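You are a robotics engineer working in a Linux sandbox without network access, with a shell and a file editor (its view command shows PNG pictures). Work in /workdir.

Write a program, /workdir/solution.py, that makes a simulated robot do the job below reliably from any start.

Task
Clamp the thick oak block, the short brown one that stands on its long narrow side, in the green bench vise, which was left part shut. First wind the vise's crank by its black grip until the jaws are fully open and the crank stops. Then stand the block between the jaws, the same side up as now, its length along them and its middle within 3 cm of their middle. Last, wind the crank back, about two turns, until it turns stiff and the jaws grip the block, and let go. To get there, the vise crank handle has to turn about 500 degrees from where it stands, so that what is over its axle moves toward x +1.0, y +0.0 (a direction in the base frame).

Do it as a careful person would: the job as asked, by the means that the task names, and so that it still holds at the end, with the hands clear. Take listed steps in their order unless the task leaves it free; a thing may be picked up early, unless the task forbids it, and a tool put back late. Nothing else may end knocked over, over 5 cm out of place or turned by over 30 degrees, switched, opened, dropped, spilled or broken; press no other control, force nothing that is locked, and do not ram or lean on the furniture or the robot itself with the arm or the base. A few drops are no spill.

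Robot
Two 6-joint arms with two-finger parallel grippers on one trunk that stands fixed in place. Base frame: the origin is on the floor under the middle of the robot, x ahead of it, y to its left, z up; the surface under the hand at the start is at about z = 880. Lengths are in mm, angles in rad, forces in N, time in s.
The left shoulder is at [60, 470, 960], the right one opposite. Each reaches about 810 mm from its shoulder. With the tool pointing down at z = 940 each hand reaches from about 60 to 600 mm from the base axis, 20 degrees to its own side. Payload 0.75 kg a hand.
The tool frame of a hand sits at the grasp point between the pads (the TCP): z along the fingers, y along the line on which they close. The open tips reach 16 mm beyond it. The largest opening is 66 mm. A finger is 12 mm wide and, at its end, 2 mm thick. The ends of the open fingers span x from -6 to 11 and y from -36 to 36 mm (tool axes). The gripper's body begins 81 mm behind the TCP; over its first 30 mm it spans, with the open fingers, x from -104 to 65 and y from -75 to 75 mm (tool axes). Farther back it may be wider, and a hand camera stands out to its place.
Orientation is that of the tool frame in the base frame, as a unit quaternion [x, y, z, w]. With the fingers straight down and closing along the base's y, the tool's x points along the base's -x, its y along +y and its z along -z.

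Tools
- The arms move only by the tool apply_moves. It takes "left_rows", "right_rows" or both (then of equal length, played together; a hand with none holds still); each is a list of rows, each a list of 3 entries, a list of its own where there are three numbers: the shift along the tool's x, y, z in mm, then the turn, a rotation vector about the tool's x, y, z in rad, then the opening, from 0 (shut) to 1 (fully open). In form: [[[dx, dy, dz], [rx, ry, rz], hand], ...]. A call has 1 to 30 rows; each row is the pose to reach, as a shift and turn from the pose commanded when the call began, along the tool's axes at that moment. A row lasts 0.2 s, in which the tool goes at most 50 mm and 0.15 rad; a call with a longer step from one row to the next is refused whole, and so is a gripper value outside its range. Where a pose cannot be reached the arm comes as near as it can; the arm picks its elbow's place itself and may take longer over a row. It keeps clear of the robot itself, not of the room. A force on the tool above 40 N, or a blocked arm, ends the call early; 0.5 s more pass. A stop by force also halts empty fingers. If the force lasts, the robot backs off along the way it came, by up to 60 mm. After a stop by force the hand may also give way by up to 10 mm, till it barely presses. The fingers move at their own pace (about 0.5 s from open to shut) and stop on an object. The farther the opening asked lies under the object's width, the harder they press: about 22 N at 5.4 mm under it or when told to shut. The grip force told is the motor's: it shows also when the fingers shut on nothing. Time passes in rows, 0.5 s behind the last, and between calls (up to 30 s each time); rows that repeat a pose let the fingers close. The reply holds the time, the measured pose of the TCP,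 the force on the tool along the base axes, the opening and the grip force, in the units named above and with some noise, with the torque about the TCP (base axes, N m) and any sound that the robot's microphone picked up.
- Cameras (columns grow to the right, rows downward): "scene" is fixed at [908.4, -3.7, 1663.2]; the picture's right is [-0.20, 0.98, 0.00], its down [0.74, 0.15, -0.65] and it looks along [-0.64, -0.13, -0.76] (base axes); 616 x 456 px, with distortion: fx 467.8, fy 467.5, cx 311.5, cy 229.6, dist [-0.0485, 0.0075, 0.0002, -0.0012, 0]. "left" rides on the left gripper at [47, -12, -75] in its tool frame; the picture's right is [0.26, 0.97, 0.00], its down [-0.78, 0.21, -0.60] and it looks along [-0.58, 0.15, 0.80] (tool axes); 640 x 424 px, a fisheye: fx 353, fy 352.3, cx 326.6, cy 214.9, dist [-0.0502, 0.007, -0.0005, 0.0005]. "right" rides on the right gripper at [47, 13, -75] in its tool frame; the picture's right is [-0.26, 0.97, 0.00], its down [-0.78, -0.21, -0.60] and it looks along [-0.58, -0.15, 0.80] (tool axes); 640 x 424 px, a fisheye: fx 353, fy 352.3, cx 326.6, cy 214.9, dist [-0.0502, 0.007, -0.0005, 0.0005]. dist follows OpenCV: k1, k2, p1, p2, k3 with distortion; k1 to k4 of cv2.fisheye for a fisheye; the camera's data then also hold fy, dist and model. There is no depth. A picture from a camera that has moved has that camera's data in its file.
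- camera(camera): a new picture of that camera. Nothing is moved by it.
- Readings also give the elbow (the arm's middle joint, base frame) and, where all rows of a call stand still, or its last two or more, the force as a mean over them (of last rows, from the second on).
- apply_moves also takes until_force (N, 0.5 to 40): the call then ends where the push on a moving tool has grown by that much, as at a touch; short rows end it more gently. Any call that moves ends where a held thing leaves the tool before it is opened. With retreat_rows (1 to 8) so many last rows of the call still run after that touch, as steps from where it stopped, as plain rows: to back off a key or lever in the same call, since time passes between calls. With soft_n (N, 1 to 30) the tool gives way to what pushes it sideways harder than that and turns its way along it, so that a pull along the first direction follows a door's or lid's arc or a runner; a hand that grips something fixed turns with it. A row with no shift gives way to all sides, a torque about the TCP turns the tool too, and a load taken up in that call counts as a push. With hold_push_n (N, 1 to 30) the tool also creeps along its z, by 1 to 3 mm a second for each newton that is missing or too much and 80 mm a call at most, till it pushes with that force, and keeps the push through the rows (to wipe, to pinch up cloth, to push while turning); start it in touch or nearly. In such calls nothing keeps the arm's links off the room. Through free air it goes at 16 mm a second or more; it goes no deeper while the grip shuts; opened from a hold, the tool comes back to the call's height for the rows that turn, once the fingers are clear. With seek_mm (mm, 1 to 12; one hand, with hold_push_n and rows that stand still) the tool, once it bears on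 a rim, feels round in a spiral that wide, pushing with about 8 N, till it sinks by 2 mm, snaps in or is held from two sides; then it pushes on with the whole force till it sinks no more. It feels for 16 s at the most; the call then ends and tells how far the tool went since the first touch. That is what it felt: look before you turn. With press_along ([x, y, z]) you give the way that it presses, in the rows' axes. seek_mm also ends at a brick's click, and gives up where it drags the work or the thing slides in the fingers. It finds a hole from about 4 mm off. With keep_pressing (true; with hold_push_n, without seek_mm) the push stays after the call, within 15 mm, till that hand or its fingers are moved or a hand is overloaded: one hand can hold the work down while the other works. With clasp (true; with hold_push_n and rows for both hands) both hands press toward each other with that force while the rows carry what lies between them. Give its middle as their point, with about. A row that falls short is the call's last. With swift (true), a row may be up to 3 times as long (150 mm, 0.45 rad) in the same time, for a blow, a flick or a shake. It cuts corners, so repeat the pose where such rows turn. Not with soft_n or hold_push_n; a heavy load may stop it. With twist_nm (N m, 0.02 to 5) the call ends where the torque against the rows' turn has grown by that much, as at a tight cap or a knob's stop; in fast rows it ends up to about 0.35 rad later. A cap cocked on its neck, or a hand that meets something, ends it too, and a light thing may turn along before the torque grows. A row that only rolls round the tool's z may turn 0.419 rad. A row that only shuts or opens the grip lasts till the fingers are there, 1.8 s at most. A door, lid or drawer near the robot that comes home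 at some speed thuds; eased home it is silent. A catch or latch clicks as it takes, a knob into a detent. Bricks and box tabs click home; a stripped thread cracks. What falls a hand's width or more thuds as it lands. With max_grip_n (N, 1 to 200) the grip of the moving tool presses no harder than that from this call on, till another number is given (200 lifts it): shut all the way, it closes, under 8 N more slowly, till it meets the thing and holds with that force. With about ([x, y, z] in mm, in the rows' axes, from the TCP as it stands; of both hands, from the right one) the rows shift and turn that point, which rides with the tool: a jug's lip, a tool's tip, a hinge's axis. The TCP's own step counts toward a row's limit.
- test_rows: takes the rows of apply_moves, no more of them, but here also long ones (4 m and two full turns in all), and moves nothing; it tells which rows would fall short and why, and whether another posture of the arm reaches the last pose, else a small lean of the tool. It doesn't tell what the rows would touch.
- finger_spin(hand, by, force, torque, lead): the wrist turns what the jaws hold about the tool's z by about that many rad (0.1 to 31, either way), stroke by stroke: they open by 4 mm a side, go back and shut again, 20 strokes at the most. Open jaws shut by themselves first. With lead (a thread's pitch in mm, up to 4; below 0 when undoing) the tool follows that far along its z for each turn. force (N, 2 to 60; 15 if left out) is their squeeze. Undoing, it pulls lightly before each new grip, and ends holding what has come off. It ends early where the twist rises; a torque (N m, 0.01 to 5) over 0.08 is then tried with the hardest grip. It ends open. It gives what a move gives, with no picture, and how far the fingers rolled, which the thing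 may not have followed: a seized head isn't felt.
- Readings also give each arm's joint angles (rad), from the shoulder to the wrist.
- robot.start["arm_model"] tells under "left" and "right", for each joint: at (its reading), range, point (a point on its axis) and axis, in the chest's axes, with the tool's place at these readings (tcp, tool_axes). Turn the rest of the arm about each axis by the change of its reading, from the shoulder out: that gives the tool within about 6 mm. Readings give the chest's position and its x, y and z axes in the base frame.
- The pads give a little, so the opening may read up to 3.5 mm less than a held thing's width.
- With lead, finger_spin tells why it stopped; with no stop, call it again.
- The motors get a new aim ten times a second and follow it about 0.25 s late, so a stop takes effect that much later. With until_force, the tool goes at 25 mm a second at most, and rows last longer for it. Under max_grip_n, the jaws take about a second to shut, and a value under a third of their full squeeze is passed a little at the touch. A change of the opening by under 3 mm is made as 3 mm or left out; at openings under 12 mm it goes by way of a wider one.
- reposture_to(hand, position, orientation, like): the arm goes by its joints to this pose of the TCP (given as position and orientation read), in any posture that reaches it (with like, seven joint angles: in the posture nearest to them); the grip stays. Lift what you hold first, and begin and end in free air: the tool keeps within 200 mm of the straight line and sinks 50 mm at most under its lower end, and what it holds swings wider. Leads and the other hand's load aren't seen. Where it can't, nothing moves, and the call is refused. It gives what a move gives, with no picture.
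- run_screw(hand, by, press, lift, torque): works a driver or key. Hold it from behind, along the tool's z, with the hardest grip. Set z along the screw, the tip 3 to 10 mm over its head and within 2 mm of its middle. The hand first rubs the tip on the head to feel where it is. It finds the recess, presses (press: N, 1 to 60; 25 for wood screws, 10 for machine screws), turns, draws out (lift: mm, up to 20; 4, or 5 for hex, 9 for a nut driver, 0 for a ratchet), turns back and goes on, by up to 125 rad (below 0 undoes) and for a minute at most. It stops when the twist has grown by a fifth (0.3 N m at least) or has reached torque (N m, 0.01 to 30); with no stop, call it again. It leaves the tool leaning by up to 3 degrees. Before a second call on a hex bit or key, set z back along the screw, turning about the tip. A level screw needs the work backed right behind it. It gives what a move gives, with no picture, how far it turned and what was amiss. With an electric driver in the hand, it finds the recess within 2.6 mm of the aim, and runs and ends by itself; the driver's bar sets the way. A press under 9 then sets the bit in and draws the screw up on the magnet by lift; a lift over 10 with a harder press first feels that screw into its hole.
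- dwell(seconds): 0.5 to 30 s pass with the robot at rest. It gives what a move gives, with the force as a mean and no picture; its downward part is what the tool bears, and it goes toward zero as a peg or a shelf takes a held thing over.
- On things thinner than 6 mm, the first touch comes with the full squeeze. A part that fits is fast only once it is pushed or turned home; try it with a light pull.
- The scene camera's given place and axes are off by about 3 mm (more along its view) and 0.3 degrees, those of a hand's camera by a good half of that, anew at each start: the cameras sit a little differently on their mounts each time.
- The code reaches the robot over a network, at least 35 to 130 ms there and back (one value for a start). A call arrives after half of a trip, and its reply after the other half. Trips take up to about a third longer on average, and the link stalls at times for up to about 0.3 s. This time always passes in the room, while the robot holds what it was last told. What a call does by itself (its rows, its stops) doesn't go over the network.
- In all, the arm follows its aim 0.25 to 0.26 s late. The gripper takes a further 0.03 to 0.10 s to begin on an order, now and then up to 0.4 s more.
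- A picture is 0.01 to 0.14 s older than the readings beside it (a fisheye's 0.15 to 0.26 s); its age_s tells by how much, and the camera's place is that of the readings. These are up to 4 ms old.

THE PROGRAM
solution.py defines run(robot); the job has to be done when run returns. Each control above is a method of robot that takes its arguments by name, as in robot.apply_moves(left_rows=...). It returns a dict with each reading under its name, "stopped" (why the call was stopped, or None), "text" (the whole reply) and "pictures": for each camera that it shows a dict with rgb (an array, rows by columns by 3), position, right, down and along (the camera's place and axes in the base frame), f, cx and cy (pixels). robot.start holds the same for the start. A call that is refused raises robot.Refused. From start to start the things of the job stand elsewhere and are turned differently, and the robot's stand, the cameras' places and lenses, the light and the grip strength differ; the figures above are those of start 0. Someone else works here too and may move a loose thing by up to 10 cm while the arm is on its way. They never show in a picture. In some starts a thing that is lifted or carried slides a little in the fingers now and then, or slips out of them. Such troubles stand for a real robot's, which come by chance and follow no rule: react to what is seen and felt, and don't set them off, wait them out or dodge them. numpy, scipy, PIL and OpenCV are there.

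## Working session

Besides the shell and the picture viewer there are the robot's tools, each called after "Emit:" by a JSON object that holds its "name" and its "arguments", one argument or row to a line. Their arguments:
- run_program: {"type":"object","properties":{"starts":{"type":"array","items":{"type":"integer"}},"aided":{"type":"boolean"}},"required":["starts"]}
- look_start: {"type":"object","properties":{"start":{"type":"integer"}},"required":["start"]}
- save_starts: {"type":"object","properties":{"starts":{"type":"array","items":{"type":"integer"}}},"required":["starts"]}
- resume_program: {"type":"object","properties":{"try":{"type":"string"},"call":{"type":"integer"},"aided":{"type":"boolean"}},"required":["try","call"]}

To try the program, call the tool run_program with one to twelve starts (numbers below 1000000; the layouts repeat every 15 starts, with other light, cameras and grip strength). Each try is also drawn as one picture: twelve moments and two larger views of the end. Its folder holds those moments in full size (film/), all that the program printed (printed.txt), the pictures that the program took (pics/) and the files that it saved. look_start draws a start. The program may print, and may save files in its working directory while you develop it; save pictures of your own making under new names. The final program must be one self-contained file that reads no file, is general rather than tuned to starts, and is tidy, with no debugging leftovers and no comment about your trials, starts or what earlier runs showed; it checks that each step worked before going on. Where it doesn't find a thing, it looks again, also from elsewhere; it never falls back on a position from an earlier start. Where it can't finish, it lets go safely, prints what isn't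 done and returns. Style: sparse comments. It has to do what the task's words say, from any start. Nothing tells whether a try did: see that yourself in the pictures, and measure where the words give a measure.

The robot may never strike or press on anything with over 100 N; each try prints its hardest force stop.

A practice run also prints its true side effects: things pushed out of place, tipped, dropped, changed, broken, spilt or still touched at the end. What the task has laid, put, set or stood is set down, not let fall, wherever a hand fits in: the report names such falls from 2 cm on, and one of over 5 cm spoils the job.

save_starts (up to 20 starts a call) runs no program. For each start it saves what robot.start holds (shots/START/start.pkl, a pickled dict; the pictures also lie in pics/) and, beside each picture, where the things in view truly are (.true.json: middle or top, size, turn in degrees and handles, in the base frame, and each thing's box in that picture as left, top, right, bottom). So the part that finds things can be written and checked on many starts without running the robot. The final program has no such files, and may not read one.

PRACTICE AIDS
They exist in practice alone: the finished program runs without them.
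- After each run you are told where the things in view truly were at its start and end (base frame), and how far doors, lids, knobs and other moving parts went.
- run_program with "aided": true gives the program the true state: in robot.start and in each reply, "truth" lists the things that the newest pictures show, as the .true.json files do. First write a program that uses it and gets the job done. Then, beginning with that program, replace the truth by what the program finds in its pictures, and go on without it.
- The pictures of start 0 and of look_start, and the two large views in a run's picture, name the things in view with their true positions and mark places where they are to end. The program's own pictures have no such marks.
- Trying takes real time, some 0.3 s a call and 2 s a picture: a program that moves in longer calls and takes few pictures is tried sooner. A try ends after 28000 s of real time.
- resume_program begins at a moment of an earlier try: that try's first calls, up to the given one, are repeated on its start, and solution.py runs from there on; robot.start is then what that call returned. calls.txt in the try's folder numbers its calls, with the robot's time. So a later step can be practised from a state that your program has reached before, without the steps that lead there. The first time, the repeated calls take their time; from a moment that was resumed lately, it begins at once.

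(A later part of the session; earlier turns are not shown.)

View /workdir/pics/m.png

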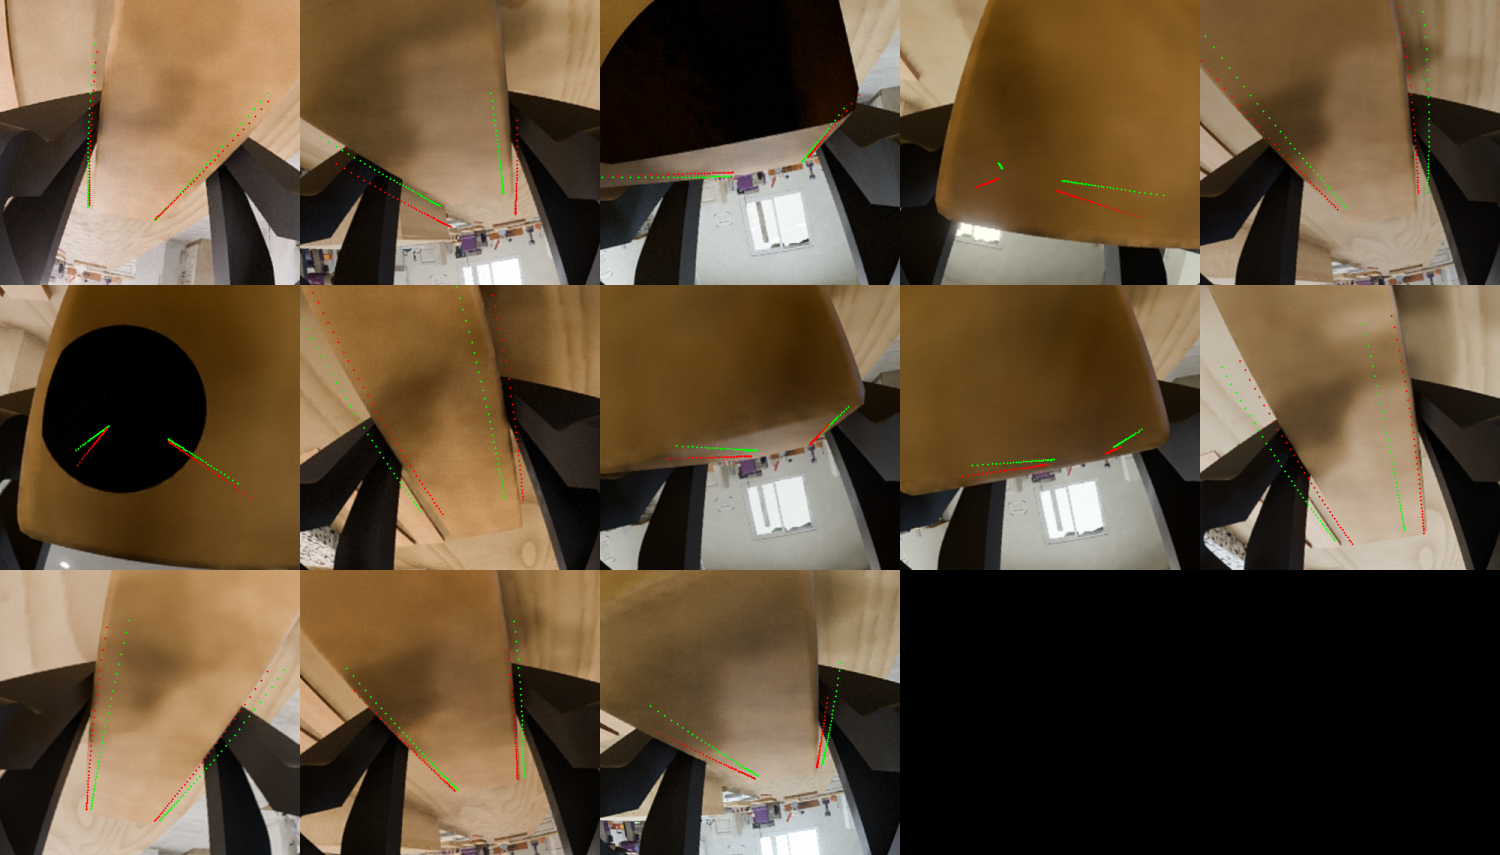

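```bash
cd /workdir/dev; OMP_NUM_THREADS=1 python3 t41.py 051 052 053 054 055 | cut -c1-120; for d in ../runs/056_*; do echo $d $(grep -m1 ' view ' $d/log.txt | cut -c48-90) $(grep -m1 '  held' $d/log.txt | sed 's/.*moved//'); done
```

```text
051_start69 right 35.0 z_edge -17.0 top too high by: first -3.7 close -2.8 max red 68.0
052_start44 left 55.0 z_edge -40.0 top too high by: first -13.0 close -10.9 max red 53.0
053_start79 left 15.0 z_edge -13.0 top too high by: first -2.2 close -1.6 max red 96.0
054_start80 right 40.0 z_edge -14.5 top too high by: first -1.9 close -1.2 max red 56.0
054_start80 right 40.0 z_edge -15.5 top too high by: first -3.3 close -1.6 max red 61.0
054_start81 right 40.0 z_edge -19.0 top too high by: first -2.4 close -1.6 max red 88.0
054_start81 right 40.0 z_edge -14.5 top too high by: first -1.0 close -0.1 max red 91.0
054_start82 right 25.0 z_edge -15.0 top too high by: first -3.1 close -1.9 max red 58.0
054_start83 right 15.0 z_edge -7.5 top too high by: first 1.3 close 0.5 max red 50.0
054_start84 right 35.0 z_edge -10.5 top too high by: first -2.7 close -0.9 max red 69.0
054_start85 right 45.0 z_edge -16.0 top too high by: first -4.9 close -2.1 max red 66.0
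054_start86 left 25.0 z_edge -19.5 top too high by: first 4.7 close -5.4 max red 103.0
054_start86 left 10.0 z_edge -13.5 top too high by: first -4.1 close -5.0 max red 107.0
054_start87 right 35.0 z_edge -1.0 top too high by: first -2.8 close 8.3 max red 68.0
054_start89 left 55.0 z_edge -7.0 top too high by: first -1.4 close 3.7 max red 82.0
054_start90 right 25.0 z_edge -13.5 top too high by: first 0.5 close -1.1 max red 65.0
054_start91 left 55.0 z_edge 10.5 top too high by: first 20.5 close 20.0 max red 3.0
055_start88 right 55.0 z_edge -39.5 top too high by: first -9.8 close -10.7 max red 72.0
../runs/056_start101 4.99 view 230 15 -10 0.91 62.98 [ 0.5 0.7 [-13.4 -3.1 3.2]
../runs/056_start102 7.22 view 270 15 0 0.98 59.49 [ 0.5 0.4 1 [-0.6 -1.2 2.9]
../runs/056_start103 3.41 view 270 30 0 1.0 79.53 [ 0.5 0.6 0. [ -3.3 -18.6 -0.5]
../runs/056_start104 7.73 view 270 30 -20 0.97 53.87 [ 0.6 0.6 [-1.2 -1.4 15. ]
../runs/056_start105 8.09 view 230 15 0 0.92 62.47 [ 0.5 0.6 0 [ -3.2 -10.8 0.9]
../runs/056_start106 5.75 view 230 45 -20 0.91 57.07 [ 0.4 0.7 [ 5.4 -2.9 -4.4]
../runs/056_start108 4.44 view 230 15 -20 0.94 54.57 [0.3 0.4 1. [-1.1 1. -2.5]
../runs/056_start92 3.43 view 270 30 0 0.98 78.76 [ 0.5 0.6 0 [-3.6 4.2 6.7]
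../runs/056_start93 4.19 view 230 15 -20 0.94 54.31 [0.3 0.4 1. [-0.5 3.9 6.3]
../runs/056_start94 7.91 view 230 15 0 0.92 74.0 [0.5 0.6 0.6 0 [ 0.5 -2. 7. ]
../runs/056_start97 8.09 view 230 15 0 0.92 61.91 [ 0.5 0.6 0 [1.1 0.8 5.5]
../runs/056_start99 7.22 view 270 15 0 0.98 59.27 [ 0.6 0.5 0 [ 3. -6.6 3.1]
```

```bash
cd /workdir/dev; python3 - <<'E'
from ed import *
import inspect, ed
print(inspect.getsource(ed))
E
grep -nE 'down |draw |off |end |plan merit|cand|PICK|  block' ../runs/054_start88/log.txt | grep -v 'ready off\|take \|reach off' | cut -c1-200 | head -70; cat x12.py; ls ../runs | tr '\n' ' '
```

```text
def sub(f,a,b):
    s=open(f).read(); assert s.count(a)==1,(f,a,s.count(a)); open(f,'w').write(s.replace(a,b))
def between(f,a,b,new):
    s=open(f).read(); i=s.index(a); j=s.index(b,i) if b else len(s); open(f,'w').write(s[:i]+new+s[j:])

58:  cand 8 scene c 1.98 m 0.56 n 59 [ 715.5 -222.1  922.3] -179.94 true None
59:  cand 8 scene c 1.84 m 0.56 n 59 [ 715.3 -222.2  922.4] 0.29 true None
60:  cand 8 scene c 0.56 m 0.30 n 40 [ 314.1 -498.9  921.6] 163.78 true None
61:plan merit,side,tilt,turn,lean,share,ease,gap 0.74 right 55.0 1.57 0 0.2 0.4 25 2.47
62:  block 9 right s 34.9 m 0.41 c 1.40 n 122 wood 1.00 [ 719.5 -214.4  925. ] [ -2.7  -1.  178.9] true None None
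63:  block 10 right s 19.8 m 0.32 c 0.26 n 111 wood 0.97 [ 730.1 -210.4  935.2] [  10.9    4.9 -179.2] true None None
65:  block 11 right s 18.3 m 0.30 c 0.11 n 102 wood 0.97 [ 737.7 -211.8  936.8] [ -9.8  -4.9 179.5] true None None
67:PICK FAILED 66.0
70:  cand 12 scene c 0.82 m 0.39 n 55 [ 715.6 -270.9  922.5] 4.59 true None
71:  cand 12 scene c 0.55 m 0.24 n 50 [ 716.7 -273.7  922.6] 176.6 true None
72:  cand 12 scene c 0.50 m 0.31 n 46 [ 629.1 -308.2  923.2] 94.28 true None
73:  cand 12 scene c 1.63 m 0.61 n 50 [ 715.8 -278.2  897.7] 4.54 true None
74:  cand 12 scene c 1.45 m 0.68 n 40 [ 715.7 -278.7  898.1] -176.28 true None
75:  cand 12 scene c 1.32 m 0.42 n 52 [ 714.2 -273.7  899.7] 10.25 true None
76:plan merit,side,tilt,turn,lean,share,ease,gap 0.29 right -32 20 40 0.0 0.25 24.43
77:  block 13 right s 40.7 m 0.49 c 2.01 n 113 wood 1.00 [ 719.1 -270.4  901.2] [89.8  1.   3.8] true None None
78:  block 14 right s 40.2 m 0.43 c 0.99 n 136 wood 1.00 [ 700.7 -267.5  904.8] [90.3  3.2  3.2] true None None
80:  down [ 677.  -229.6  924.6] lead [ -8.7  -4.5 -49.9] F [ 6.7  4.3 23.4] block None None None
81:  draw [ 676.9 -227.1  924.4] lead [ -9.3   2.  -49.7] F [-17.2 -13.3  19.8] block None None None
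82:  draw [ 668.2 -218.9  886.4] lead [ -2.1   2.5 -12.2] F [-20.  -14.8   6. ] block None None None
83:  draw [ 669.1 -217.4  886.6] lead [ -3.8   9.7 -12.4] F [-20.7 -18.2   6.9] block None None None
84:  draw [ 670.2 -212.5  886.8] lead [ -5.7  13.7 -12.6] F [-20.8 -19.3   7.8] block None None None
85:  draw [ 670.7 -204.8  886.7] lead [ -6.9  15.  -12.5] F [-18.8 -19.2   6.9] block None None None
86:  draw [ 671.2 -196.4  887. ] lead [ -8.1  15.5 -12.8] F [-19.2 -20.5   7.5] block None None None
87:  off [ 661.6 -167.4  921.9] lead [0.  1.7 1.1] F [-24.7 -19.2  -2.4] block None None None
88:  end [ 649.9 -174.5 1013.8] lead [-0.7 -3.1 21.8] F [-5.2 -3.1 -8. ] block None None None
89:  cand 16 scene c 0.80 m 0.39 n 56 [ 714.2 -271.2  922.7] 5.4 true None
90:  cand 16 scene c 0.66 m 0.24 n 49 [ 715.  -274.7  923.1] 175.69 true None
91:  cand 16 scene c 0.53 m 0.27 n 64 [ 578.9 -329.9  922.5] 7.88 true None
92:  cand 16 scene c 1.43 m 0.68 n 41 [ 714.1 -278.5  897.5] 5.09 true None
93:  cand 16 scene c 1.26 m 0.41 n 52 [ 713.1 -274.1  899.4] 10.41 true None
94:  cand 16 scene c 1.04 m 0.43 n 42 [ 713.6 -275.1  898.1] -179.95 true None
95:plan merit,side,tilt,turn,lean,share,ease,gap 0.29 right -32 20 40 0.0 0.28 24.43
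96:  block 17 right s 42.8 m 0.50 c 2.08 n 114 wood 1.00 [ 717.3 -270.8  901.8] [89.1  1.2  4.2] true None None
97:  block 18 right s 40.0 m 0.43 c 0.98 n 137 wood 1.00 [ 699.9 -267.8  903.6] [90.1  3.5  4.2] true None None
98:  block 19 right s 44.0 m 0.38 c 0.76 n 172 wood 1.00 [ 701.3 -267.2  905.8] [90.3  4.6  2.4] true None None
99:  down [ 679.7 -231.6  924.5] lead [ -8.7  -5.3 -54.8] F [ 6.   4.6 26.2] block None None None
100:  draw [ 679.8 -228.3  924.3] lead [ -9.6   0.2 -54.6] F [-20.3 -13.7  21.2] block None None None
101:  draw [ 671.6 -220.8  886.6] lead [ -3.    1.4 -17.4] F [-17.1 -13.5   7.3] block None None None
102:  draw [ 672.5 -220.2  886.5] lead [ -4.9   9.6 -17.3] F [-24.6 -17.6  10.3] block None None None
103:  draw [ 673.5 -216.9  886.4] lead [ -6.7  15.1 -17.2] F [-22.4 -20.    9.1] block None None None
104:  draw [ 674.4 -210.6  886.3] lead [ -8.4  17.7 -17.1] F [-21.8 -20.6   7.4] block None None None
105:  draw [ 675.1 -203.7  886.5] lead [ -9.9  19.7 -17.3] F [-22.3 -23.    7.1] block None None None
106:  draw [ 675.4 -195.8  886.7] lead [-11.   20.8 -17.4] F [-20.3 -23.7   9. ] block None None None
107:  off [ 662.5 -161.   917.9] lead [0.3 1.2 0.1] F [-25.8 -20.5  -3.8] block None None None
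108:  end [ 647.2 -172.9 1007.6] lead [-1.8 -2.5 22.3] F [12.2  9.  -1.3] block None None None
109:  cand 21 scene c 0.84 m 0.34 n 38 [ 669.2 -318.7  922.1] 98.25 true None
110:  cand 21 scene c 0.77 m 0.38 n 55 [ 714.2 -272.   922.9] 5.74 true None
111:  cand 21 scene c 0.70 m 0.26 n 50 [ 714.9 -276.   922.8] 178.6 true None
112:  cand 21 scene c 1.47 m 0.68 n 39 [ 714.7 -279.3  897.5] 5.55 true None
113:  cand 21 scene c 1.35 m 0.42 n 50 [ 713.7 -274.6  899.3] 11.15 true None
114:  cand 21 scene c 0.96 m 0.41 n 42 [ 713.4 -276.5  898.3] 179.72 true None
115:plan merit,side,tilt,turn,lean,share,ease,gap 0.3 right -32 25 40 0.0 0.25 20.95
116:  block 22 right s 42.4 m 0.49 c 2.08 n 116 wood 1.00 [ 719.  -271.   902.7] [90.4  2.2  5.6] true None None
117:  block 23 right s 38.1 m 0.42 c 0.96 n 132 wood 1.00 [ 700.4 -268.1  902.8] [90.4  3.8  4.5] true None None
118:  block 24 right s 44.0 m 0.43 c 0.95 n 142 wood 1.00 [ 697.5 -268.1  904.6] [90.   3.6  4.7] true None None
119:  down [ 671.9 -233.9  924.3] lead [ -7.9  -2.4 -40.6] F [ 6.9  4.8 20.5] block None None None
120:  draw [ 663.7 -226.1  889.5] lead [-1.4 -1.5 -6.3] F [2.  0.8 2.6] block None None None
121:  draw [ 662.8 -224.1  886.5] lead [-1.5  5.3 -3.4] F [-17.8 -15.2   2.1] block None None None
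122:  draw [ 661.4 -215.2  886.4] lead [-0.9  5.3 -3.3] F [-19.  -16.1   2.6] block None None None
123:  draw [ 661.1 -205.5  886.5] lead [-1.5  4.6 -3.4] F [-19.1 -16.3   0.9] block None None None
124:  draw [ 660.2 -196.6  886.5] lead [-1.5  4.8 -3.4] F [-19.8 -16.5   1.1] block None None None
125:  off [ 657.  -177.8  932. ] lead [0.1 0.9 0.1] F [-21.7 -17.9  -2.3] block None None None
126:  end [ 647.9 -183.9 1028.5] lead [-1.3 -2.9 22.2] F [18.9 14.9  3.1] block None None None
127:  cand 26 scene c 0.74 m 0.38 n 55 [ 714.4 -272.5  922.8] 5.95 true None
128:  cand 26 scene c 0.66 m 0.33 n 41 [ 630.5 -326.9  922.2] 95.38 true None
129:  cand 26 scene c 0.61 m 0.24 n 49 [ 715.4 -276.7  922.8] 177.71 true None
130:  cand 26 scene c 1.47 m 0.70 n 38 [ 714.9 -279.8  897.4] 5.71 true None
131:  cand 26 scene c 1.36 m 0.43 n 50 [ 714.1 -275.3  899.2] 11.05 true None
132:  cand 26 scene c 0.95 m 0.41 n 42 [ 713.3 -276.7  898.6] 179.45 true None
def run(robot):
    left = robot.start["left_width"] < 50
    start, d, block = (44, "016_start44", upright(669.3, 288.3, 915, rad(47.7))) if left else (69, "033_start69", upright(636.5, -214.8, 919.1, 0))
    clock = robot.start["clock"]
    job = RESUME(robot, start)
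    rec = [r for r in pickle.load(open("/workdir/runs/%s/rec.pkl" % d, "rb")) if r["clock"] <= clock + 0.05]
    for a in job.arms:
        a.aim = Pose(*[r for r in rec if r["side"] == a.side][-1]["aim"])
    job.vise = upright(468, 126, BENCH, rad(135.6)) if left else upright(365.5, -195, BENCH, rad(90.4)); job.angle = 0.0
    job.crank = Crank(job)
    h = job.handler
    h.carry = h.plan(Pose([*block.p[:2], 922.5], block.R)); h.arm = h.carry.arm
    grasp = Pose(*next(r for r in rec if r["side"] == h.arm.side and r["clock"] > 178 and r["w"] < 45)["pose"])
    h.trail, h.grip = [grasp], block.inv() * grasp
    real, post = h.bite, h.post
    def first():
        h.bite = real
        return 1.0
    h.bite, h.post = first, lambda: None
    h.place()
    h.post = post
    job.loaded = job.standing(h.cameras)
    job.load()
    job.wind(1, CLAMPED + rad(10), rad(25), "not stiff")
    job.finish()
002_start0 003_start0 003_start1 004_start0 004_start1 005_start0 006_start1 007_start0 008_start1 008_start13 008_start14 008_start3 009_start14 011_start2 011_start4 012_start1 012_start10 012_start11 012_start14 012_start3 012_start4 013_start19 013_start20 013_start21 013_start22 013_start23 013_start24 013_start26 013_start27 014_start26 015_start41 016_start40 016_start42 016_start43 016_start44 016_start45 016_start46 016_start47 016_start48 017_start44 017_start48 018_start3 019_start3 020_start3 022_start44 023_start44 024_start44 025_start44 026_start44 027_start44 028_start0 028_start2 028_start3 029_start49 030_start50 030_start51 030_start52 030_start53 030_start54 030_start55 030_start56 030_start57 030_start58 030_start59 030_start60 030_start61 031_start63 032_start62 032_start65 032_start68 032_start78 033_start64 033_start66 033_start67 033_start69 033_start70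 033_start71 033_start72 033_start73 033_start74 033_start75 033_start76 033_start77 034_start69 036_start69 037_start69 038_start69 039_start69 040_start69 041_start69 042_start69 043_start44 044_start48 045_start70 046_start74 047_start69 048_start44 049_start69 050_start44 051_start69 052_start44 053_start79 054_start80 054_start81 054_start82 054_start83 054_start84 054_start85 054_start86 054_start87 054_start88 054_start89 054_start90 054_start91 055_start88 056_start101 056_start102 056_start103 056_start104 056_start105 056_start106 056_start108 056_start92 056_start93 056_start94 056_start97 056_start99 
```

```bash
cd /workdir/dev; for r in 022 023 024 025 026 027; do echo "== $r"; grep -hE '^  (down|draw|off|end) |plan merit' ../runs/${r}_start44/log.txt | cut -c1-150 | head -16; done; for s in 016_start48 033_start72 054_start81 054_start86 056_start92; do echo == $s; grep -hE -B2 -A1 'held thing left' ../runs/$s/log.txt | cut -c1-170; done; ls x*.py; cat x11.py | head -30
```

```text
== 022
plan merit,side,tilt,turn,lean,share,ease,gap 0.1 left 32 0 -40 180.0 0.25 26.99
  down [634.7 306.  918.5] lead [ -7.8  -1.9 -27.9] F [ 2.  -1.6 15.2] block [641.0, 344.0, 899.0] 33.0 90
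  down [635.1 305.9 918.2] lead [ -8.1  -1.8 -32.6] F [ 5.  -6.4 22.3] block [641.0, 344.0, 899.0] 33.0 90
  down [635.3 306.1 918.2] lead [ -8.2  -2.  -37.5] F [ 7.9 -7.1 24.8] block [641.0, 344.0, 899.0] 33.0 90
  down [636.1 305.7 918.4] lead [ -8.9  -1.7 -42.7] F [ 2.  -4.4 26.6] block [641.0, 344.0, 899.0] 33.0 90
  down [637.6 305.2 918.3] lead [-10.3  -1.2 -47.6] F [ 5.1 -6.5 29.9] block [642.0, 344.0, 900.0] 33.0 89
  down [638.8 303.8 918.4] lead [-11.3   0.2 -52.6] F [ 6.4 -6.7 31.1] block [642.0, 343.0, 902.0] 33.0 86
  draw [641.7 299.5 918.8] lead [-10.9  -0.6 -53. ] F [-22.2  10.3  22.1] block [644.0, 340.0, 907.0] 33.0 79
  draw [646.2 292.4 917.4] lead [-11.9   1.4 -51.6] F [-17.1   7.9  19.5] block [646.0, 338.0, 910.0] 33.0 74
  draw [644.1 284.1 896.9] lead [ -7.    4.7 -31.3] F [-10.6   5.1  11.8] block [642.0, 344.0, 899.0] 33.0 90
  draw [641.9 283.1 880.7] lead [ -2.1   0.9 -15.3] F [-25.7  12.4   6.3] block [642.0, 345.0, 899.0] 32.0 90
  draw [645.8 280.6 880.6] lead [ -2.8  -1.5 -15.2] F [-24.5  14.    6.5] block [642.0, 345.0, 899.0] 32.0 90
  draw [649.1 278.3 880.5] lead [ -2.7  -4.2 -15.1] F [-26.2  14.9   5.9] block [642.0, 345.0, 899.0] 32.0 90
  draw [652.5 274.4 880.4] lead [ -2.8  -5.3 -15. ] F [-24.8  17.1   3.9] block [642.0, 345.0, 899.0] 32.0 90
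  draw [655.6 270.  880.4] lead [ -2.6  -5.8 -15. ] F [-26.   16.4   3.1] block [642.0, 345.0, 899.0] 32.0 90
  off [666.3 252.1 906.1] lead [ 1.6  1.6 16.3] F [ 23.  -15.   -0.7] block [642.0, 345.0, 899.0] 32.0 90
== 023
plan merit,side,tilt,turn,lean,share,ease,gap 0.08 left 16 0 -40 180.0 0.2 26.34
  down [ 687.6  245.7 1007.1] lead [  0.1  -1.8 -40.3] F [ 6.7 -2.4  6.8] block [708.0, 274.0, 899.0] 2.0 90
  down [ 687.6  245.2 1002.4] lead [  0.1  -1.3 -40.6] F [ 6.3 -2.3  7.5] block [708.0, 274.0, 899.0] 2.0 90
  down [687.1 245.6 995.2] lead [  0.5  -1.7 -38.4] F [ 8.3 -4.1  6.4] block [708.0, 274.0, 899.0] 2.0 90
  down [687.7 245.1 991.7] lead [  0.   -1.2 -39.9] F [ 6.4 -2.5  6.2] block [708.0, 274.0, 899.0] 2.0 90
  down [687.7 245.1 986.4] lead [  0.   -1.2 -39.6] F [ 6.2 -3.3  6.8] block [708.0, 274.0, 899.0] 2.0 90
  down [688.2 245.3 984.7] lead [ -0.5  -1.4 -42.9] F [ 3.9 -1.6  6. ] block [708.0, 274.0, 899.0] 2.0 90
  down [688.8 244.9 979.1] lead [ -1.1  -1.  -42.3] F [ 3.3 -1.3  6.6] block [708.0, 274.0, 899.0] 2.0 90
  down [689.2 244.6 974.5] lead [ -1.5  -0.7 -42.7] F [ 3.2 -2.4  6.4] block [708.0, 274.0, 899.0] 2.0 90
  down [688.9 244.8 969.3] lead [ -1.2  -0.9 -42.5] F [ 2.8 -3.1  6.7] block [708.0, 274.0, 899.0] 2.0 90
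  down [689.1 244.9 965.3] lead [ -1.4  -1.  -43.5] F [ 3.2 -0.4  7.7] block [708.0, 274.0, 899.0] 2.0 90
  down [689.4 244.8 960.9] lead [ -1.7  -0.9 -44.1] F [ 3.1 -1.6  5.9] block [708.0, 274.0, 899.0] 2.0 90
  down [689.7 244.7 956.1] lead [ -2.   -0.8 -44.3] F [ 2.1 -1.2  6. ] block [708.0, 274.0, 899.0] 2.0 90
  down [690.2 244.6 949.9] lead [ -2.5  -0.7 -43.1] F [ 3.7 -1.4  6.6] block [708.0, 274.0, 899.0] 2.0 90
  down [690.2 244.4 945.6] lead [ -2.5  -0.5 -43.8] F [ 2.6 -2.2  5.8] block [708.0, 274.0, 899.0] 2.0 90
  down [690.5 244.5 940.5] lead [ -2.8  -0.6 -43.7] F [ 3.  -2.1  5.7] block [708.0, 274.0, 899.0] 2.0 90
== 024
plan merit,side,tilt,turn,lean,share,ease,gap 0.14 left 32 5 -40 180.0 0.25 32.42
  down [633.  321.  918.7] lead [0.6 0.1 4.2] F [-7.5  2.6  5.6] block [646.0, 355.0, 899.0] 30.0 90
  down [634.5 321.2 918.2] lead [-0.7 -0.  -1.2] F [ 8.2 -6.3 11.8] block [646.0, 355.0, 899.0] 30.0 90
  down [636.  321.4 918.3] lead [-2.1 -0.2 -7.2] F [ 9.9 -7.2 17.5] block [646.0, 355.0, 899.0] 30.0 90
  down [637.  321.2 918.3] lead [ -2.9  -0.  -13.1] F [ 8.9 -7.7 18.7] block [646.0, 355.0, 899.0] 30.0 90
  down [637.6 321.3 918.3] lead [ -3.4  -0.1 -19.1] F [ 7.2 -5.9 22.1] block [646.0, 355.0, 899.0] 30.0 90
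  down [639.2 321.1 918.3] lead [ -4.8  -0.  -25. ] F [ 4.  -5.6 24.1] block [646.0, 355.0, 899.0] 30.0 90
  draw [639.9 320.7 918.5] lead [ -3.5  -3.1 -25.2] F [-23.6  10.3  17.6] block [646.0, 355.0, 899.0] 30.0 90
  draw [642.6 319.8 918.3] lead [ -4.2  -5.6 -25. ] F [-22.9  11.4  16.3] block [646.0, 355.0, 899.0] 30.0 90
  draw [645.4 316.  918.6] lead [ -5.   -5.2 -25.3] F [-20.6  11.6  16.1] block [647.0, 353.0, 903.0] 30.0 85
  draw [648.3 311.4 918.6] lead [ -5.8  -4.2 -25.3] F [-18.5  10.7  14.7] block [649.0, 350.0, 908.0] 30.0 77
  draw [650.5 307.6 918.2] lead [ -5.9  -3.9 -24.8] F [-15.8   9.2  14.6] block [651.0, 347.0, 912.0] 30.0 70
  draw [652.  302.2 916.2] lead [ -5.5  -2.  -22.9] F [-12.5   7.7  13. ] block [651.0, 347.0, 913.0] 30.0 69
  draw [644.6 296.6 886.5] lead [3.  0.2 6.5] F [-15.9   8.5   1.2] block [647.0, 355.0, 899.0] 27.0 90
  end [ 645.7  284.  1014.3] lead [-1.8  3.9 30.4] F [ 30.1 -17.5   7.3] block [647.0, 355.0, 899.0] 27.0 90
plan merit,side,tilt,turn,lean,share,ease,gap 0.17 left 32 10 -40 180.0 0.23 26.69
== 025
plan merit,side,tilt,turn,lean,share,ease,gap 0.14 left 32 5 -40 180.0 0.25 32.42
  down [634.2 322.  923.2] lead [ 0.3  0.  17.9] F [13.9 -6.7  3. ] block [645.0, 355.0, 899.0] 29.0 90
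  down [634.2 321.8 918.8] lead [ 0.4  0.1 14.3] F [10.3 -5.6  3.1] block [645.0, 355.0, 899.0] 29.0 90
  down [635.3 322.4 918.4] lead [-0.4 -0.4  6.9] F [14.6 -8.1 10.9] block [645.0, 355.0, 899.0] 29.0 90
  down [636.1 322.6 918.3] lead [-1.1 -0.6 -1. ] F [10.9 -8.1 12.8] block [645.0, 355.0, 899.0] 29.0 90
  down [637.8 322.  918.3] lead [-2.6 -0.1 -8.9] F [ 6.8 -5.5 15.5] block [645.0, 355.0, 899.0] 30.0 90
  down [639.  322.1 918.3] lead [ -3.6  -0.2 -16.8] F [ 8.5 -7.3 20.4] block [645.0, 355.0, 899.0] 30.0 90
  down [639.7 322.2 918.4] lead [ -4.1  -0.3 -24.8] F [ 6.7 -7.1 24. ] block [645.0, 355.0, 899.0] 30.0 90
  down [641.4 322.1 918.5] lead [ -5.6  -0.2 -32.8] F [ 2.9 -4.  27.8] block [646.0, 355.0, 899.0] 30.0 90
  down [643.1 321.9 918.5] lead [ -7.1  -0.1 -40.7] F [ 4.1 -6.6 33.6] block [646.0, 355.0, 899.0] 30.0 90
  draw [659.3 284.5 880.6] lead [ 0.7 -5.9 -3.3] F [-24.9  13.7   7.3] block [646.0, 355.0, 899.0] 29.0 90
  off [671.9 259.5 915. ] lead [ 0.4 -2.5  8.2] F [-29.   17.1  -3.7] block [646.0, 355.0, 899.0] 29.0 90
  end [ 656.4  267.3 1008.3] lead [-2.4  3.5 34.1] F [ 25.  -16.3   2.7] block [646.0, 355.0, 899.0] 29.0 90
plan merit,side,tilt,turn,lean,share,ease,gap 0.15 left 0 0 -40 0.0 0.26 26.91
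  down [658.2 339.9 917.6] lead [0.6 1.4 1.8] F [ 1.5 -2.7  5.4] block [646.0, 355.0, 899.0] 29.0 90
  down [660.2 340.9 916.7] lead [-1.2  0.4 -5.1] F [11.1 -7.1 13. ] block [646.0, 355.0, 899.0] 29.0 90
== 026
plan merit,side,tilt,turn,lean,share,ease,gap 0.14 left 32 5 -40 180.0 0.25 32.42
  down [635.2 319.7 918.8] lead [1.  1.6 3.5] F [ 2.3 -1.6  6.3] block [646.0, 355.0, 899.0] 30.0 90
  down [637.1 320.3 918.3] lead [-0.6  1.1 -3.8] F [11.2 -9.6 15. ] block [646.0, 355.0, 899.0] 30.0 90
  down [638.3 320.1 918.3] lead [ -1.7   1.2 -11.8] F [ 2.9 -4.  16.3] block [646.0, 355.0, 899.0] 30.0 90
  down [640.6 320.2 918.4] lead [ -3.7   1.1 -19.8] F [ 6.8 -6.9 22.8] block [646.0, 355.0, 899.0] 30.0 90
  down [642.6 320.  918.3] lead [ -5.5   1.3 -27.6] F [ 1.2 -4.7 27. ] block [646.0, 355.0, 899.0] 30.0 90
  down [644.1 320.1 918.1] lead [ -6.8   1.2 -35.3] F [ 6.7 -8.6 31.4] block [646.0, 355.0, 899.0] 30.0 90
  draw [657.6 285.7 880.7] lead [ 2.6 -5.8  1.7] F [-25.7  14.9   4.9] block [647.0, 354.0, 899.0] 29.0 90
  off [672.5 260.2 904.8] lead [ 0.2 -2.   7.5] F [-19.5  12.8  -0.8] block [647.0, 354.0, 899.0] 29.0 90
  end [651.8 271.7 995.3] lead [-2.5  0.7 34.5] F [ 4.6 -2.3 -5.2] block [647.0, 354.0, 899.0] 29.0 90
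plan merit,side,tilt,turn,lean,share,ease,gap 0.15 left 0 0 -40 0.0 0.25 26.91
  down [663.3 338.2 922. ] lead [2.5 2.3 9.6] F [ 5.9 -3.8  4.4] block [647.0, 354.0, 899.0] 29.0 90
  down [664.4 338.8 919.4] lead [1.5 1.7 4.3] F [ 2.5 -2.   6.7] block [647.0, 354.0, 899.0] 29.0 90
  down [666.1 339.1 916.6] lead [-0.1  1.4 -0.8] F [ 6.6 -4.1  9.9] block [648.0, 354.0, 899.0] 29.0 90
  down [667.7 338.8 916.7] lead [-1.6  1.7 -8.8] F [ 2.6 -2.1 13.2] block [648.0, 354.0, 899.0] 29.0 90
  down [669.8 339.1 916.6] lead [ -3.5   1.4 -16.5] F [ 4.9 -4.1 17.7] block [648.0, 354.0, 899.0] 29.0 90
== 027
  down [640.4 318.9 918.1] lead [ -6.3   0.6 -33.6] F [ 4.4 -6.2 29.3] block [646.0, 355.0, 899.0] 30.0 90
  draw [648.  308.3 918.3] lead [ -6.2  -1.9 -33.8] F [-17.2   8.3  18.6] block [649.0, 349.0, 910.0] 30.0 74
  draw [643.2 295.5 880.9] lead [2.6 2.2 3.2] F [-18.6   9.2   4.2] block [647.0, 355.0, 899.0] 29.0 90
  draw [648.3 292.4 880.8] lead [ 2.4 -3.2  3.3] F [-22.6  13.2   3.9] block [647.0, 355.0, 899.0] 29.0 90
  draw [654.1 286.4 880.9] lead [ 1.6 -5.9  3.2] F [-24.3  14.2   4.4] block [647.0, 355.0, 899.0] 29.0 90
  off [659.3 275.1 925.1] lead [ 0.3 -1.5  8.9] F [-26.7  16.4  -3.5] block [647.0, 355.0, 899.0] 29.0 90
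  end [ 644.6  284.5 1019.4] lead [-1.9  3.9 29.2] F [-3.5  2.5 -8.2] block [647.0, 355.0, 899.0] 29.0 90
  down [657.8 326.6 916.9] lead [ -7.1  -1.4 -34. ] F [ 0.6 -2.  26.4] block [647.0, 355.0, 899.0] 29.0 90
  draw [661.5 321.4 917.3] lead [ -6.4  -4.1 -34.3] F [-17.6   9.1  19.4] block [649.0, 353.0, 904.0] 29.0 83
  draw [662.6 313.4 908.6] lead [ -4.7  -1.4 -25.8] F [-16.4   9.7  15.2] block [648.0, 354.0, 899.0] 29.0 90
  draw [664.8 301.5 897.8] lead [ -2.2   1.7 -15.1] F [-12.3   5.1  10.6] block [648.0, 354.0, 899.0] 29.0 90
  draw [664.  295.2 879.1] lead [ 3.  -0.5  3.2] F [-22.9  12.1   4.4] block [648.0, 355.0, 899.0] 29.0 90
  draw [669.2 290.1 879.3] lead [ 2.5 -4.1  3. ] F [-23.4  12.8   3.9] block [648.0, 355.0, 899.0] 29.0 90
  off [674.7 280.8 931.5] lead [ 0.8 -1.8 16.7] F [-19.1  10.5  -5.8] block [648.0, 355.0, 899.0] 29.0 90
  end [ 666.6  285.  1024.3] lead [-5.   1.4 33.9] F [ 27.  -13.7   5.3] block [648.0, 355.0, 899.0] 29.0 90
  down [641.4 319.4 918.5] lead [ -4.9  -0.4 -27.9] F [ 2.8 -4.5 24.2] block [648.0, 355.0, 899.0] 29.0 90
== 016_start48
post True [ 217.  -206.4 1056.5] [ 1.5  0.7  0.9 -0.7  0.7  1.8]
carry [0.7 1.4 5.5] [-0.3 -1.8 17.7] [ 0.3  0.4  1.3 -0.1  1.4  0.3] [21.4  6.3  0.8] 37.7 None
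right REPLY ['stopped in row 4 (right hand): the held thing left the tool; the commanded pose is now the measured one']
carry [-1.8 -0.7  3.8] [ 1.8  0.7 -3.8] [0.2 0.4 0.8 0.1 1.8 0.3] [-21.   -2.9 -13.9] 0.0 None
== 033_start72
grasp off [-0.8  0.  -2.9] [ 670.5 -272.6  928.1] [ 0.4  0.6  1.1 -0.4  0.8  0.6] lead [ 0.4  0.3 25.5]
post True [ 212.9  -79.1 1078.8] [ 1.5  0.4  1.1 -0.7  1.2  0.8]
right REPLY ['stopped in row 2 (right hand): the held thing left the tool; the commanded pose is now the measured one']
carry [ 0.4 -0.3 13.2] [0. 0. 0.] [ 0.4  0.6  1.  -0.3  0.9  0.6] [-14.5  -5.8  -6.1] 0.0 None
== 054_start81
post True [ 249.9    2.6 1086.8] [ 1.2  0.   1.7 -0.2  0.7  0.1]
dangling False 83.0 93.12
right REPLY ['stopped in row 2 (right hand): the held thing left the tool; the commanded pose is now the measured one']
carry [-1.1  0.4  6.1] [0. 0. 0.] [ 0.4  0.7  1.  -0.4  0.9  0.5] [-15.7  -7.7  -5.4] 0.0 None
== 054_start86
post True [ 411.7  -30.6 1064.1] [ 0.6  0.6  1.   1.1  1.5 -0.6]
dangling False 102.88 94.36
left REPLY ['stopped in row 10 (left hand): the held thing left the tool; the commanded pose is now the measured one']
fold [ 0.5  0.7  0.7 -0.4  1.6  1.2] [-26.   14.   67.6] [-6.3  4.3 -4.5]
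== 056_start92
post True [ 248.5    5.1 1087.3] [ 1.2  0.   1.7 -0.2  0.7  0.1]
dangling False 68.8 71.2
right REPLY ['stopped in row 3 (right hand): the held thing left the tool; the commanded pose is now the measured one']
carry [-0.5  0.5  6.5] [0. 0. 0.] [ 0.4  0.7  1.  -0.5  0.7  0.7] [-14.8  -7.1  -4.4] 0.0 None
x1.py
x10.py
x11.py
x12.py
x2.py
x3.py
x4.py
x5.py
x6.py
x7.py
x8.py
x9.py
def run(robot):
    out = {"start": {k: v for k, v in robot.start.items()}}
    for cam in ("left", "right", "scene"):
        out[cam] = robot.camera(camera=cam)
    pickle.dump(out, open("hold.pkl", "wb"))
```

```bash
cd /workdir/dev; for r in 022 023 024 025 026 027; do echo "== $r"; grep -hE '^  (end) |plan merit' ../runs/${r}_start44/log.txt | cut -c1-150 | sed -E 's/lead.*block/block/'; done; cat ../runs/027_start44/printed.txt | head; grep -hE '^  (draw|off|end) ' ../runs/027_start44/log.txt | tail -22 | cut -c1-150; cat x9.py | head -50
```

```text
== 022
plan merit,side,tilt,turn,lean,share,ease,gap 0.1 left 32 0 -40 180.0 0.25 26.99
  end [648.6 263.  993.1] block [642.0, 345.0, 899.0] 32.0 90
plan merit,side,tilt,turn,lean,share,ease,gap 0.09 left 0 -5 -40 0.0 0.25 24.27
  end [686.6 274.8 987.2] block [643.0, 345.0, 899.0] 32.0 90
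plan merit,side,tilt,turn,lean,share,ease,gap 0.1 left 0 -5 -40 180.0 0.25 34.45
  end [676.5 277.8 977.7] block [644.0, 345.0, 899.0] 32.0 90
plan merit,side,tilt,turn,lean,share,ease,gap 0.09 left 0 -5 -40 0.0 0.25 24.27
  end [682.2 275.1 997.7] block [645.0, 343.0, 899.0] 32.0 90
plan merit,side,tilt,turn,lean,share,ease,gap 0.1 left 32 0 -40 180.0 0.26 27.83
  end [644.7 265.5 997. ] block [645.0, 347.0, 899.0] 27.0 90
plan merit,side,tilt,turn,lean,share,ease,gap 0.17 left 16 5 -40 180.0 0.27 34.45
  end [648.7 258.4 988.5] block [646.0, 347.0, 899.0] 25.0 90
plan merit,side,tilt,turn,lean,share,ease,gap 0.17 left 16 5 -40 180.0 0.29 34.45
  end [660.  271.  995.2] block [648.0, 351.0, 899.0] 22.0 90
plan merit,side,tilt,turn,lean,share,ease,gap 0.23 left 16 15 -40 180.0 0.2 25.41
  end [648.2 274.2 991.4] block [654.0, 345.0, 899.0] 18.0 90
plan merit,side,tilt,turn,lean,share,ease,gap 0.25 left 0 10 -40 180.0 0.25 31.2
  end [660.2 264.2 997.1] block [657.0, 341.0, 899.0] 17.0 90
plan merit,side,tilt,turn,lean,share,ease,gap 0.25 left 0 10 -40 180.0 0.26 31.2
  end [ 661.2  266.8 1000.3] block [660.0, 338.0, 899.0] 15.0 90
plan merit,side,tilt,turn,lean,share,ease,gap 0.25 left 0 10 -40 180.0 0.26 31.2
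  end [666.6 259.2 996.2] block [663.0, 334.0, 899.0] 14.0 90
plan merit,side,tilt,turn,lean,share,ease,gap 0.25 left 0 10 -40 180.0 0.27 31.2
  end [ 668.3  249.3 1003. ] block [666.0, 337.0, 899.0] 10.0 90
== 023
plan merit,side,tilt,turn,lean,share,ease,gap 0.08 left 16 0 -40 180.0 0.2 26.34
  end [692.6 212.5 888.3] block [713.0, 293.0, 899.0] -8.0 90
plan merit,side,tilt,turn,lean,share,ease,gap 0.3 left 0 15 -40 180.0 0.26 26.1
  end [705.7 252.8 887. ] block [723.0, 320.0, 899.0] -20.0 90
== 024
plan merit,side,tilt,turn,lean,share,ease,gap 0.14 left 32 5 -40 180.0 0.25 32.42
  end [ 645.7  284.  1014.3] block [647.0, 355.0, 899.0] 27.0 90
plan merit,side,tilt,turn,lean,share,ease,gap 0.17 left 32 10 -40 180.0 0.23 26.69
  end [ 643.7  288.  1003.6] block [650.0, 354.0, 899.0] 25.0 90
plan merit,side,tilt,turn,lean,share,ease,gap 0.2 left 32 10 -40 180.0 0.26 25.83
  end [ 643.6  288.5 1005.4] block [653.0, 360.0, 899.0] 16.0 90
== 025
plan merit,side,tilt,turn,lean,share,ease,gap 0.14 left 32 5 -40 180.0 0.25 32.42
  end [ 656.4  267.3 1008.3] block [646.0, 355.0, 899.0] 29.0 90
plan merit,side,tilt,turn,lean,share,ease,gap 0.15 left 0 0 -40 0.0 0.26 26.91
  end [682.9 284.6 991.9] block [672.0, 329.0, 899.0] 31.0 90
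plan merit,side,tilt,turn,lean,share,ease,gap -0.06 left 48 -5 -40 180.0 0.19 22.99
  end [661.7 241.2 990.5] block [686.0, 310.0, 899.0] 42.0 90
== 026
plan merit,side,tilt,turn,lean,share,ease,gap 0.14 left 32 5 -40 180.0 0.25 32.42
  end [651.8 271.7 995.3] block [647.0, 354.0, 899.0] 29.0 90
plan merit,side,tilt,turn,lean,share,ease,gap 0.15 left 0 0 -40 0.0 0.25 26.91
  end [ 679.7  287.9 1015.2] block [671.0, 328.0, 899.0] 31.0 90
plan merit,side,tilt,turn,lean,share,ease,gap -0.07 left 48 -5 -40 180.0 0.19 21.57
  end [680.7 216.7 895.6] block [680.0, 320.0, 899.0] 37.0 90
plan merit,side,tilt,turn,lean,share,ease,gap 0.19 left 48 15 -40 180.0 0.22 25.79
  end [673.5 254.  902.4] block [689.0, 348.0, 899.0] 17.0 90
plan merit,side,tilt,turn,lean,share,ease,gap 0.36 left 0 25 -40 180.0 0.27 20.95
  end [681.5 280.3 981.6] block [686.0, 367.0, 899.0] 5.0 90
== 027
  end [ 644.6  284.5 1019.4] block [647.0, 355.0, 899.0] 29.0 90
  end [ 666.6  285.  1024.3] block [648.0, 355.0, 899.0] 29.0 90
  end [ 644.4  273.7 1038.8] block [658.0, 342.0, 899.0] 30.0 90
  draw [648.  308.3 918.3] lead [ -6.2  -1.9 -33.8] F [-17.2   8.3  18.6] block [649.0, 349.0, 910.0] 30.0 74
  draw [643.2 295.5 880.9] lead [2.6 2.2 3.2] F [-18.6   9.2   4.2] block [647.0, 355.0, 899.0] 29.0 90
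  draw [648.3 292.4 880.8] lead [ 2.4 -3.2  3.3] F [-22.6  13.2   3.9] block [647.0, 355.0, 899.0] 29.0 90
  draw [654.1 286.4 880.9] lead [ 1.6 -5.9  3.2] F [-24.3  14.2   4.4] block [647.0, 355.0, 899.0] 29.0 90
  off [659.3 275.1 925.1] lead [ 0.3 -1.5  8.9] F [-26.7  16.4  -3.5] block [647.0, 355.0, 899.0] 29.0 90
  end [ 644.6  284.5 1019.4] lead [-1.9  3.9 29.2] F [-3.5  2.5 -8.2] block [647.0, 355.0, 899.0] 29.0 90
  draw [661.5 321.4 917.3] lead [ -6.4  -4.1 -34.3] F [-17.6   9.1  19.4] block [649.0, 353.0, 904.0] 29.0 83
  draw [662.6 313.4 908.6] lead [ -4.7  -1.4 -25.8] F [-16.4   9.7  15.2] block [648.0, 354.0, 899.0] 29.0 90
  draw [664.8 301.5 897.8] lead [ -2.2   1.7 -15.1] F [-12.3   5.1  10.6] block [648.0, 354.0, 899.0] 29.0 90
  draw [664.  295.2 879.1] lead [ 3.  -0.5  3.2] F [-22.9  12.1   4.4] block [648.0, 355.0, 899.0] 29.0 90
  draw [669.2 290.1 879.3] lead [ 2.5 -4.1  3. ] F [-23.4  12.8   3.9] block [648.0, 355.0, 899.0] 29.0 90
  off [674.7 280.8 931.5] lead [ 0.8 -1.8 16.7] F [-19.1  10.5  -5.8] block [648.0, 355.0, 899.0] 29.0 90
  end [ 666.6  285.  1024.3] lead [-5.   1.4 33.9] F [ 27.  -13.7   5.3] block [648.0, 355.0, 899.0] 29.0 90
  off [667.  261.2 947.1] lead [ 1.7 -1.7  9.1] F [-28.   16.9  -5. ] block [658.0, 342.0, 899.0] 30.0 90
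  end [ 644.4  273.7 1038.8] lead [-4.   3.7 31.5] F [15.7 -9.2  0.8] block [658.0, 342.0, 899.0] 30.0 90
def topple(job,R,sign):
    job.look('scene'); b=TRUTH['oak corner block']; yaw=wrap(2*rad(b['yaw']))/2
    B=upright(*b['centre'],yaw)
    for tilt in range(0,70,5):
        if R.ease_along([B*Pose([-20,sign*y,42],leaning(tilt)) for y in (-60,20)])>0.15: break
    at=lambda y,z: B*Pose([-20,sign*y,z],leaning(tilt))
    R.travel(R.solve(R.drawn_in(at(-60,130),0.5)),job.obstacles(R)); R.fingers(0.0); R.reach(at(-50,42),stops=2)
    for y in (-30,-15,0,15): R.reach(at(y,42),3,5.0)
    job.handler.withdraw(R,0.0,(45,90)); job.handler.left_at=B.p; DBG_TIP('TOPPLED %d'%sign,R)
def run(robot):
    job=Job(robot); R=job.arms[1]; TRUTH.update({t['name']:t for t in robot.start['truth']}); job.vise=TRUE_VISE(); job.park(); h=job.handler
    for sign in (1,-1):
        topple(job,R,sign); tried=[]
        for k in range(4):
            block=job.locate_block(tried)
            if block.R[2,2]>0.5 or k==3: break
            if not h.tip_up(block): tried.append(block); LOG('NOT HANDLED')
        job.look('scene'); b=TRUTH['oak corner block']; print(sign,k,b['tilt'],b['centre'])
        if b['tilt']>5: break
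    job.park()
```

```bash
cd /workdir/dev; for r in ../runs/028_*; do echo "== $r"; cat $r/printed.txt; grep -hE '^  (down|draw|off|end|TOPPLED) |plan merit|NOT HANDLED' $r/log.txt | cut -c1-150 | head -40; done
```

```text
== ../runs/028_start0
1 0 0 [604.0, -222.0, 922.0]
-1 1 0 [603.0, -227.0, 922.0]
  TOPPLED 1 [ 586.9 -217.3  964.5] lead [ -4.2  -2.7 -41.4] F [-15.   -8.9  15.8] block [605.0, -207.0, 926.0] -1.0 19
  TOPPLED -1 [ 579.9 -240.3 1033.9] lead [ 0.4 -0.  -1.1] F [-17.7  -8.2  -7.3] block [604.0, -274.0, 899.0] -1.0 90
plan merit,side,tilt,turn,lean,share,ease,gap 0.42 right 0 25 30 0.0 0.28 29.87
  down [ 600.6 -231.5  921.4] lead [ -7.4  -4.1 -44.1] F [ 1.4  6.  30.3] block [604.0, -274.0, 899.0] -1.0 90
  draw [ 602.1 -230.3  921.5] lead [ -8.9   3.7 -44.2] F [-24.2 -20.6  21.8] block [604.0, -274.0, 899.0] -1.0 90
  draw [ 602.5 -213.6  918.9] lead [ -9.1  -3.9 -41.5] F [-11.3  -8.2  18.8] block [604.0, -262.0, 915.0] -1.0 64
  draw [ 593.9 -206.6  883.9] lead [-1.4 -2.1 -6.9] F [-20.  -16.4   2.3] block [604.0, -240.0, 926.0] 8.0 17
  draw [ 595.  -202.9  883.8] lead [-2.5  3.1 -6.8] F [-21.1 -19.9   1.8] block [603.0, -227.0, 923.0] 8.0 0
  draw [ 596.  -195.7  883.8] lead [-3.4  4.9 -6.8] F [-22.4 -21.5   1.9] block [603.0, -227.0, 922.0] 8.0 0
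  off [ 593.9 -176.4  919.6] lead [-1.2  0.7 -0.6] F [-25.3 -23.3  -4.1] block [603.0, -227.0, 922.0] 8.0 0
  end [ 580.1 -187.8 1012.9] lead [-1.9 -3.1 19.3] F [-4.3 -3.9 -7.4] block [603.0, -227.0, 922.0] 8.0 0
== ../runs/028_start2
1 0 0 [714.0, -199.0, 922.0]
-1 0 0 [714.0, -199.0, 922.0]
  TOPPLED 1 [ 693.9 -264.4  929.5] lead [-2.6  2.5 -5. ] F [-7.4 -4.5  2.8] block [714.0, -199.0, 923.0] -14.0 1
  TOPPLED -1 [ 707.6 -152.1 1046.6] lead [-0.8 -2.4 22.1] F [17.5 15.3 -0.3] block [714.0, -199.0, 922.0] -14.0 0
== ../runs/028_start3
1 1 0 [518.0, -344.0, 922.0]
-1 0 0 [515.0, -388.0, 922.0]
  TOPPLED 1 [ 494.6 -348.6 1041.4] lead [-1.8 -1.  10.7] F [-1.3  1.6 -6.1] block [518.0, -344.0, 922.0] -8.0 0
NOT HANDLED
  TOPPLED -1 [ 494.3 -358.2 1046.3] lead [-1.7 -0.   8.1] F [10.2  3.   3.4] block [515.0, -388.0, 922.0] 1.0 0
```

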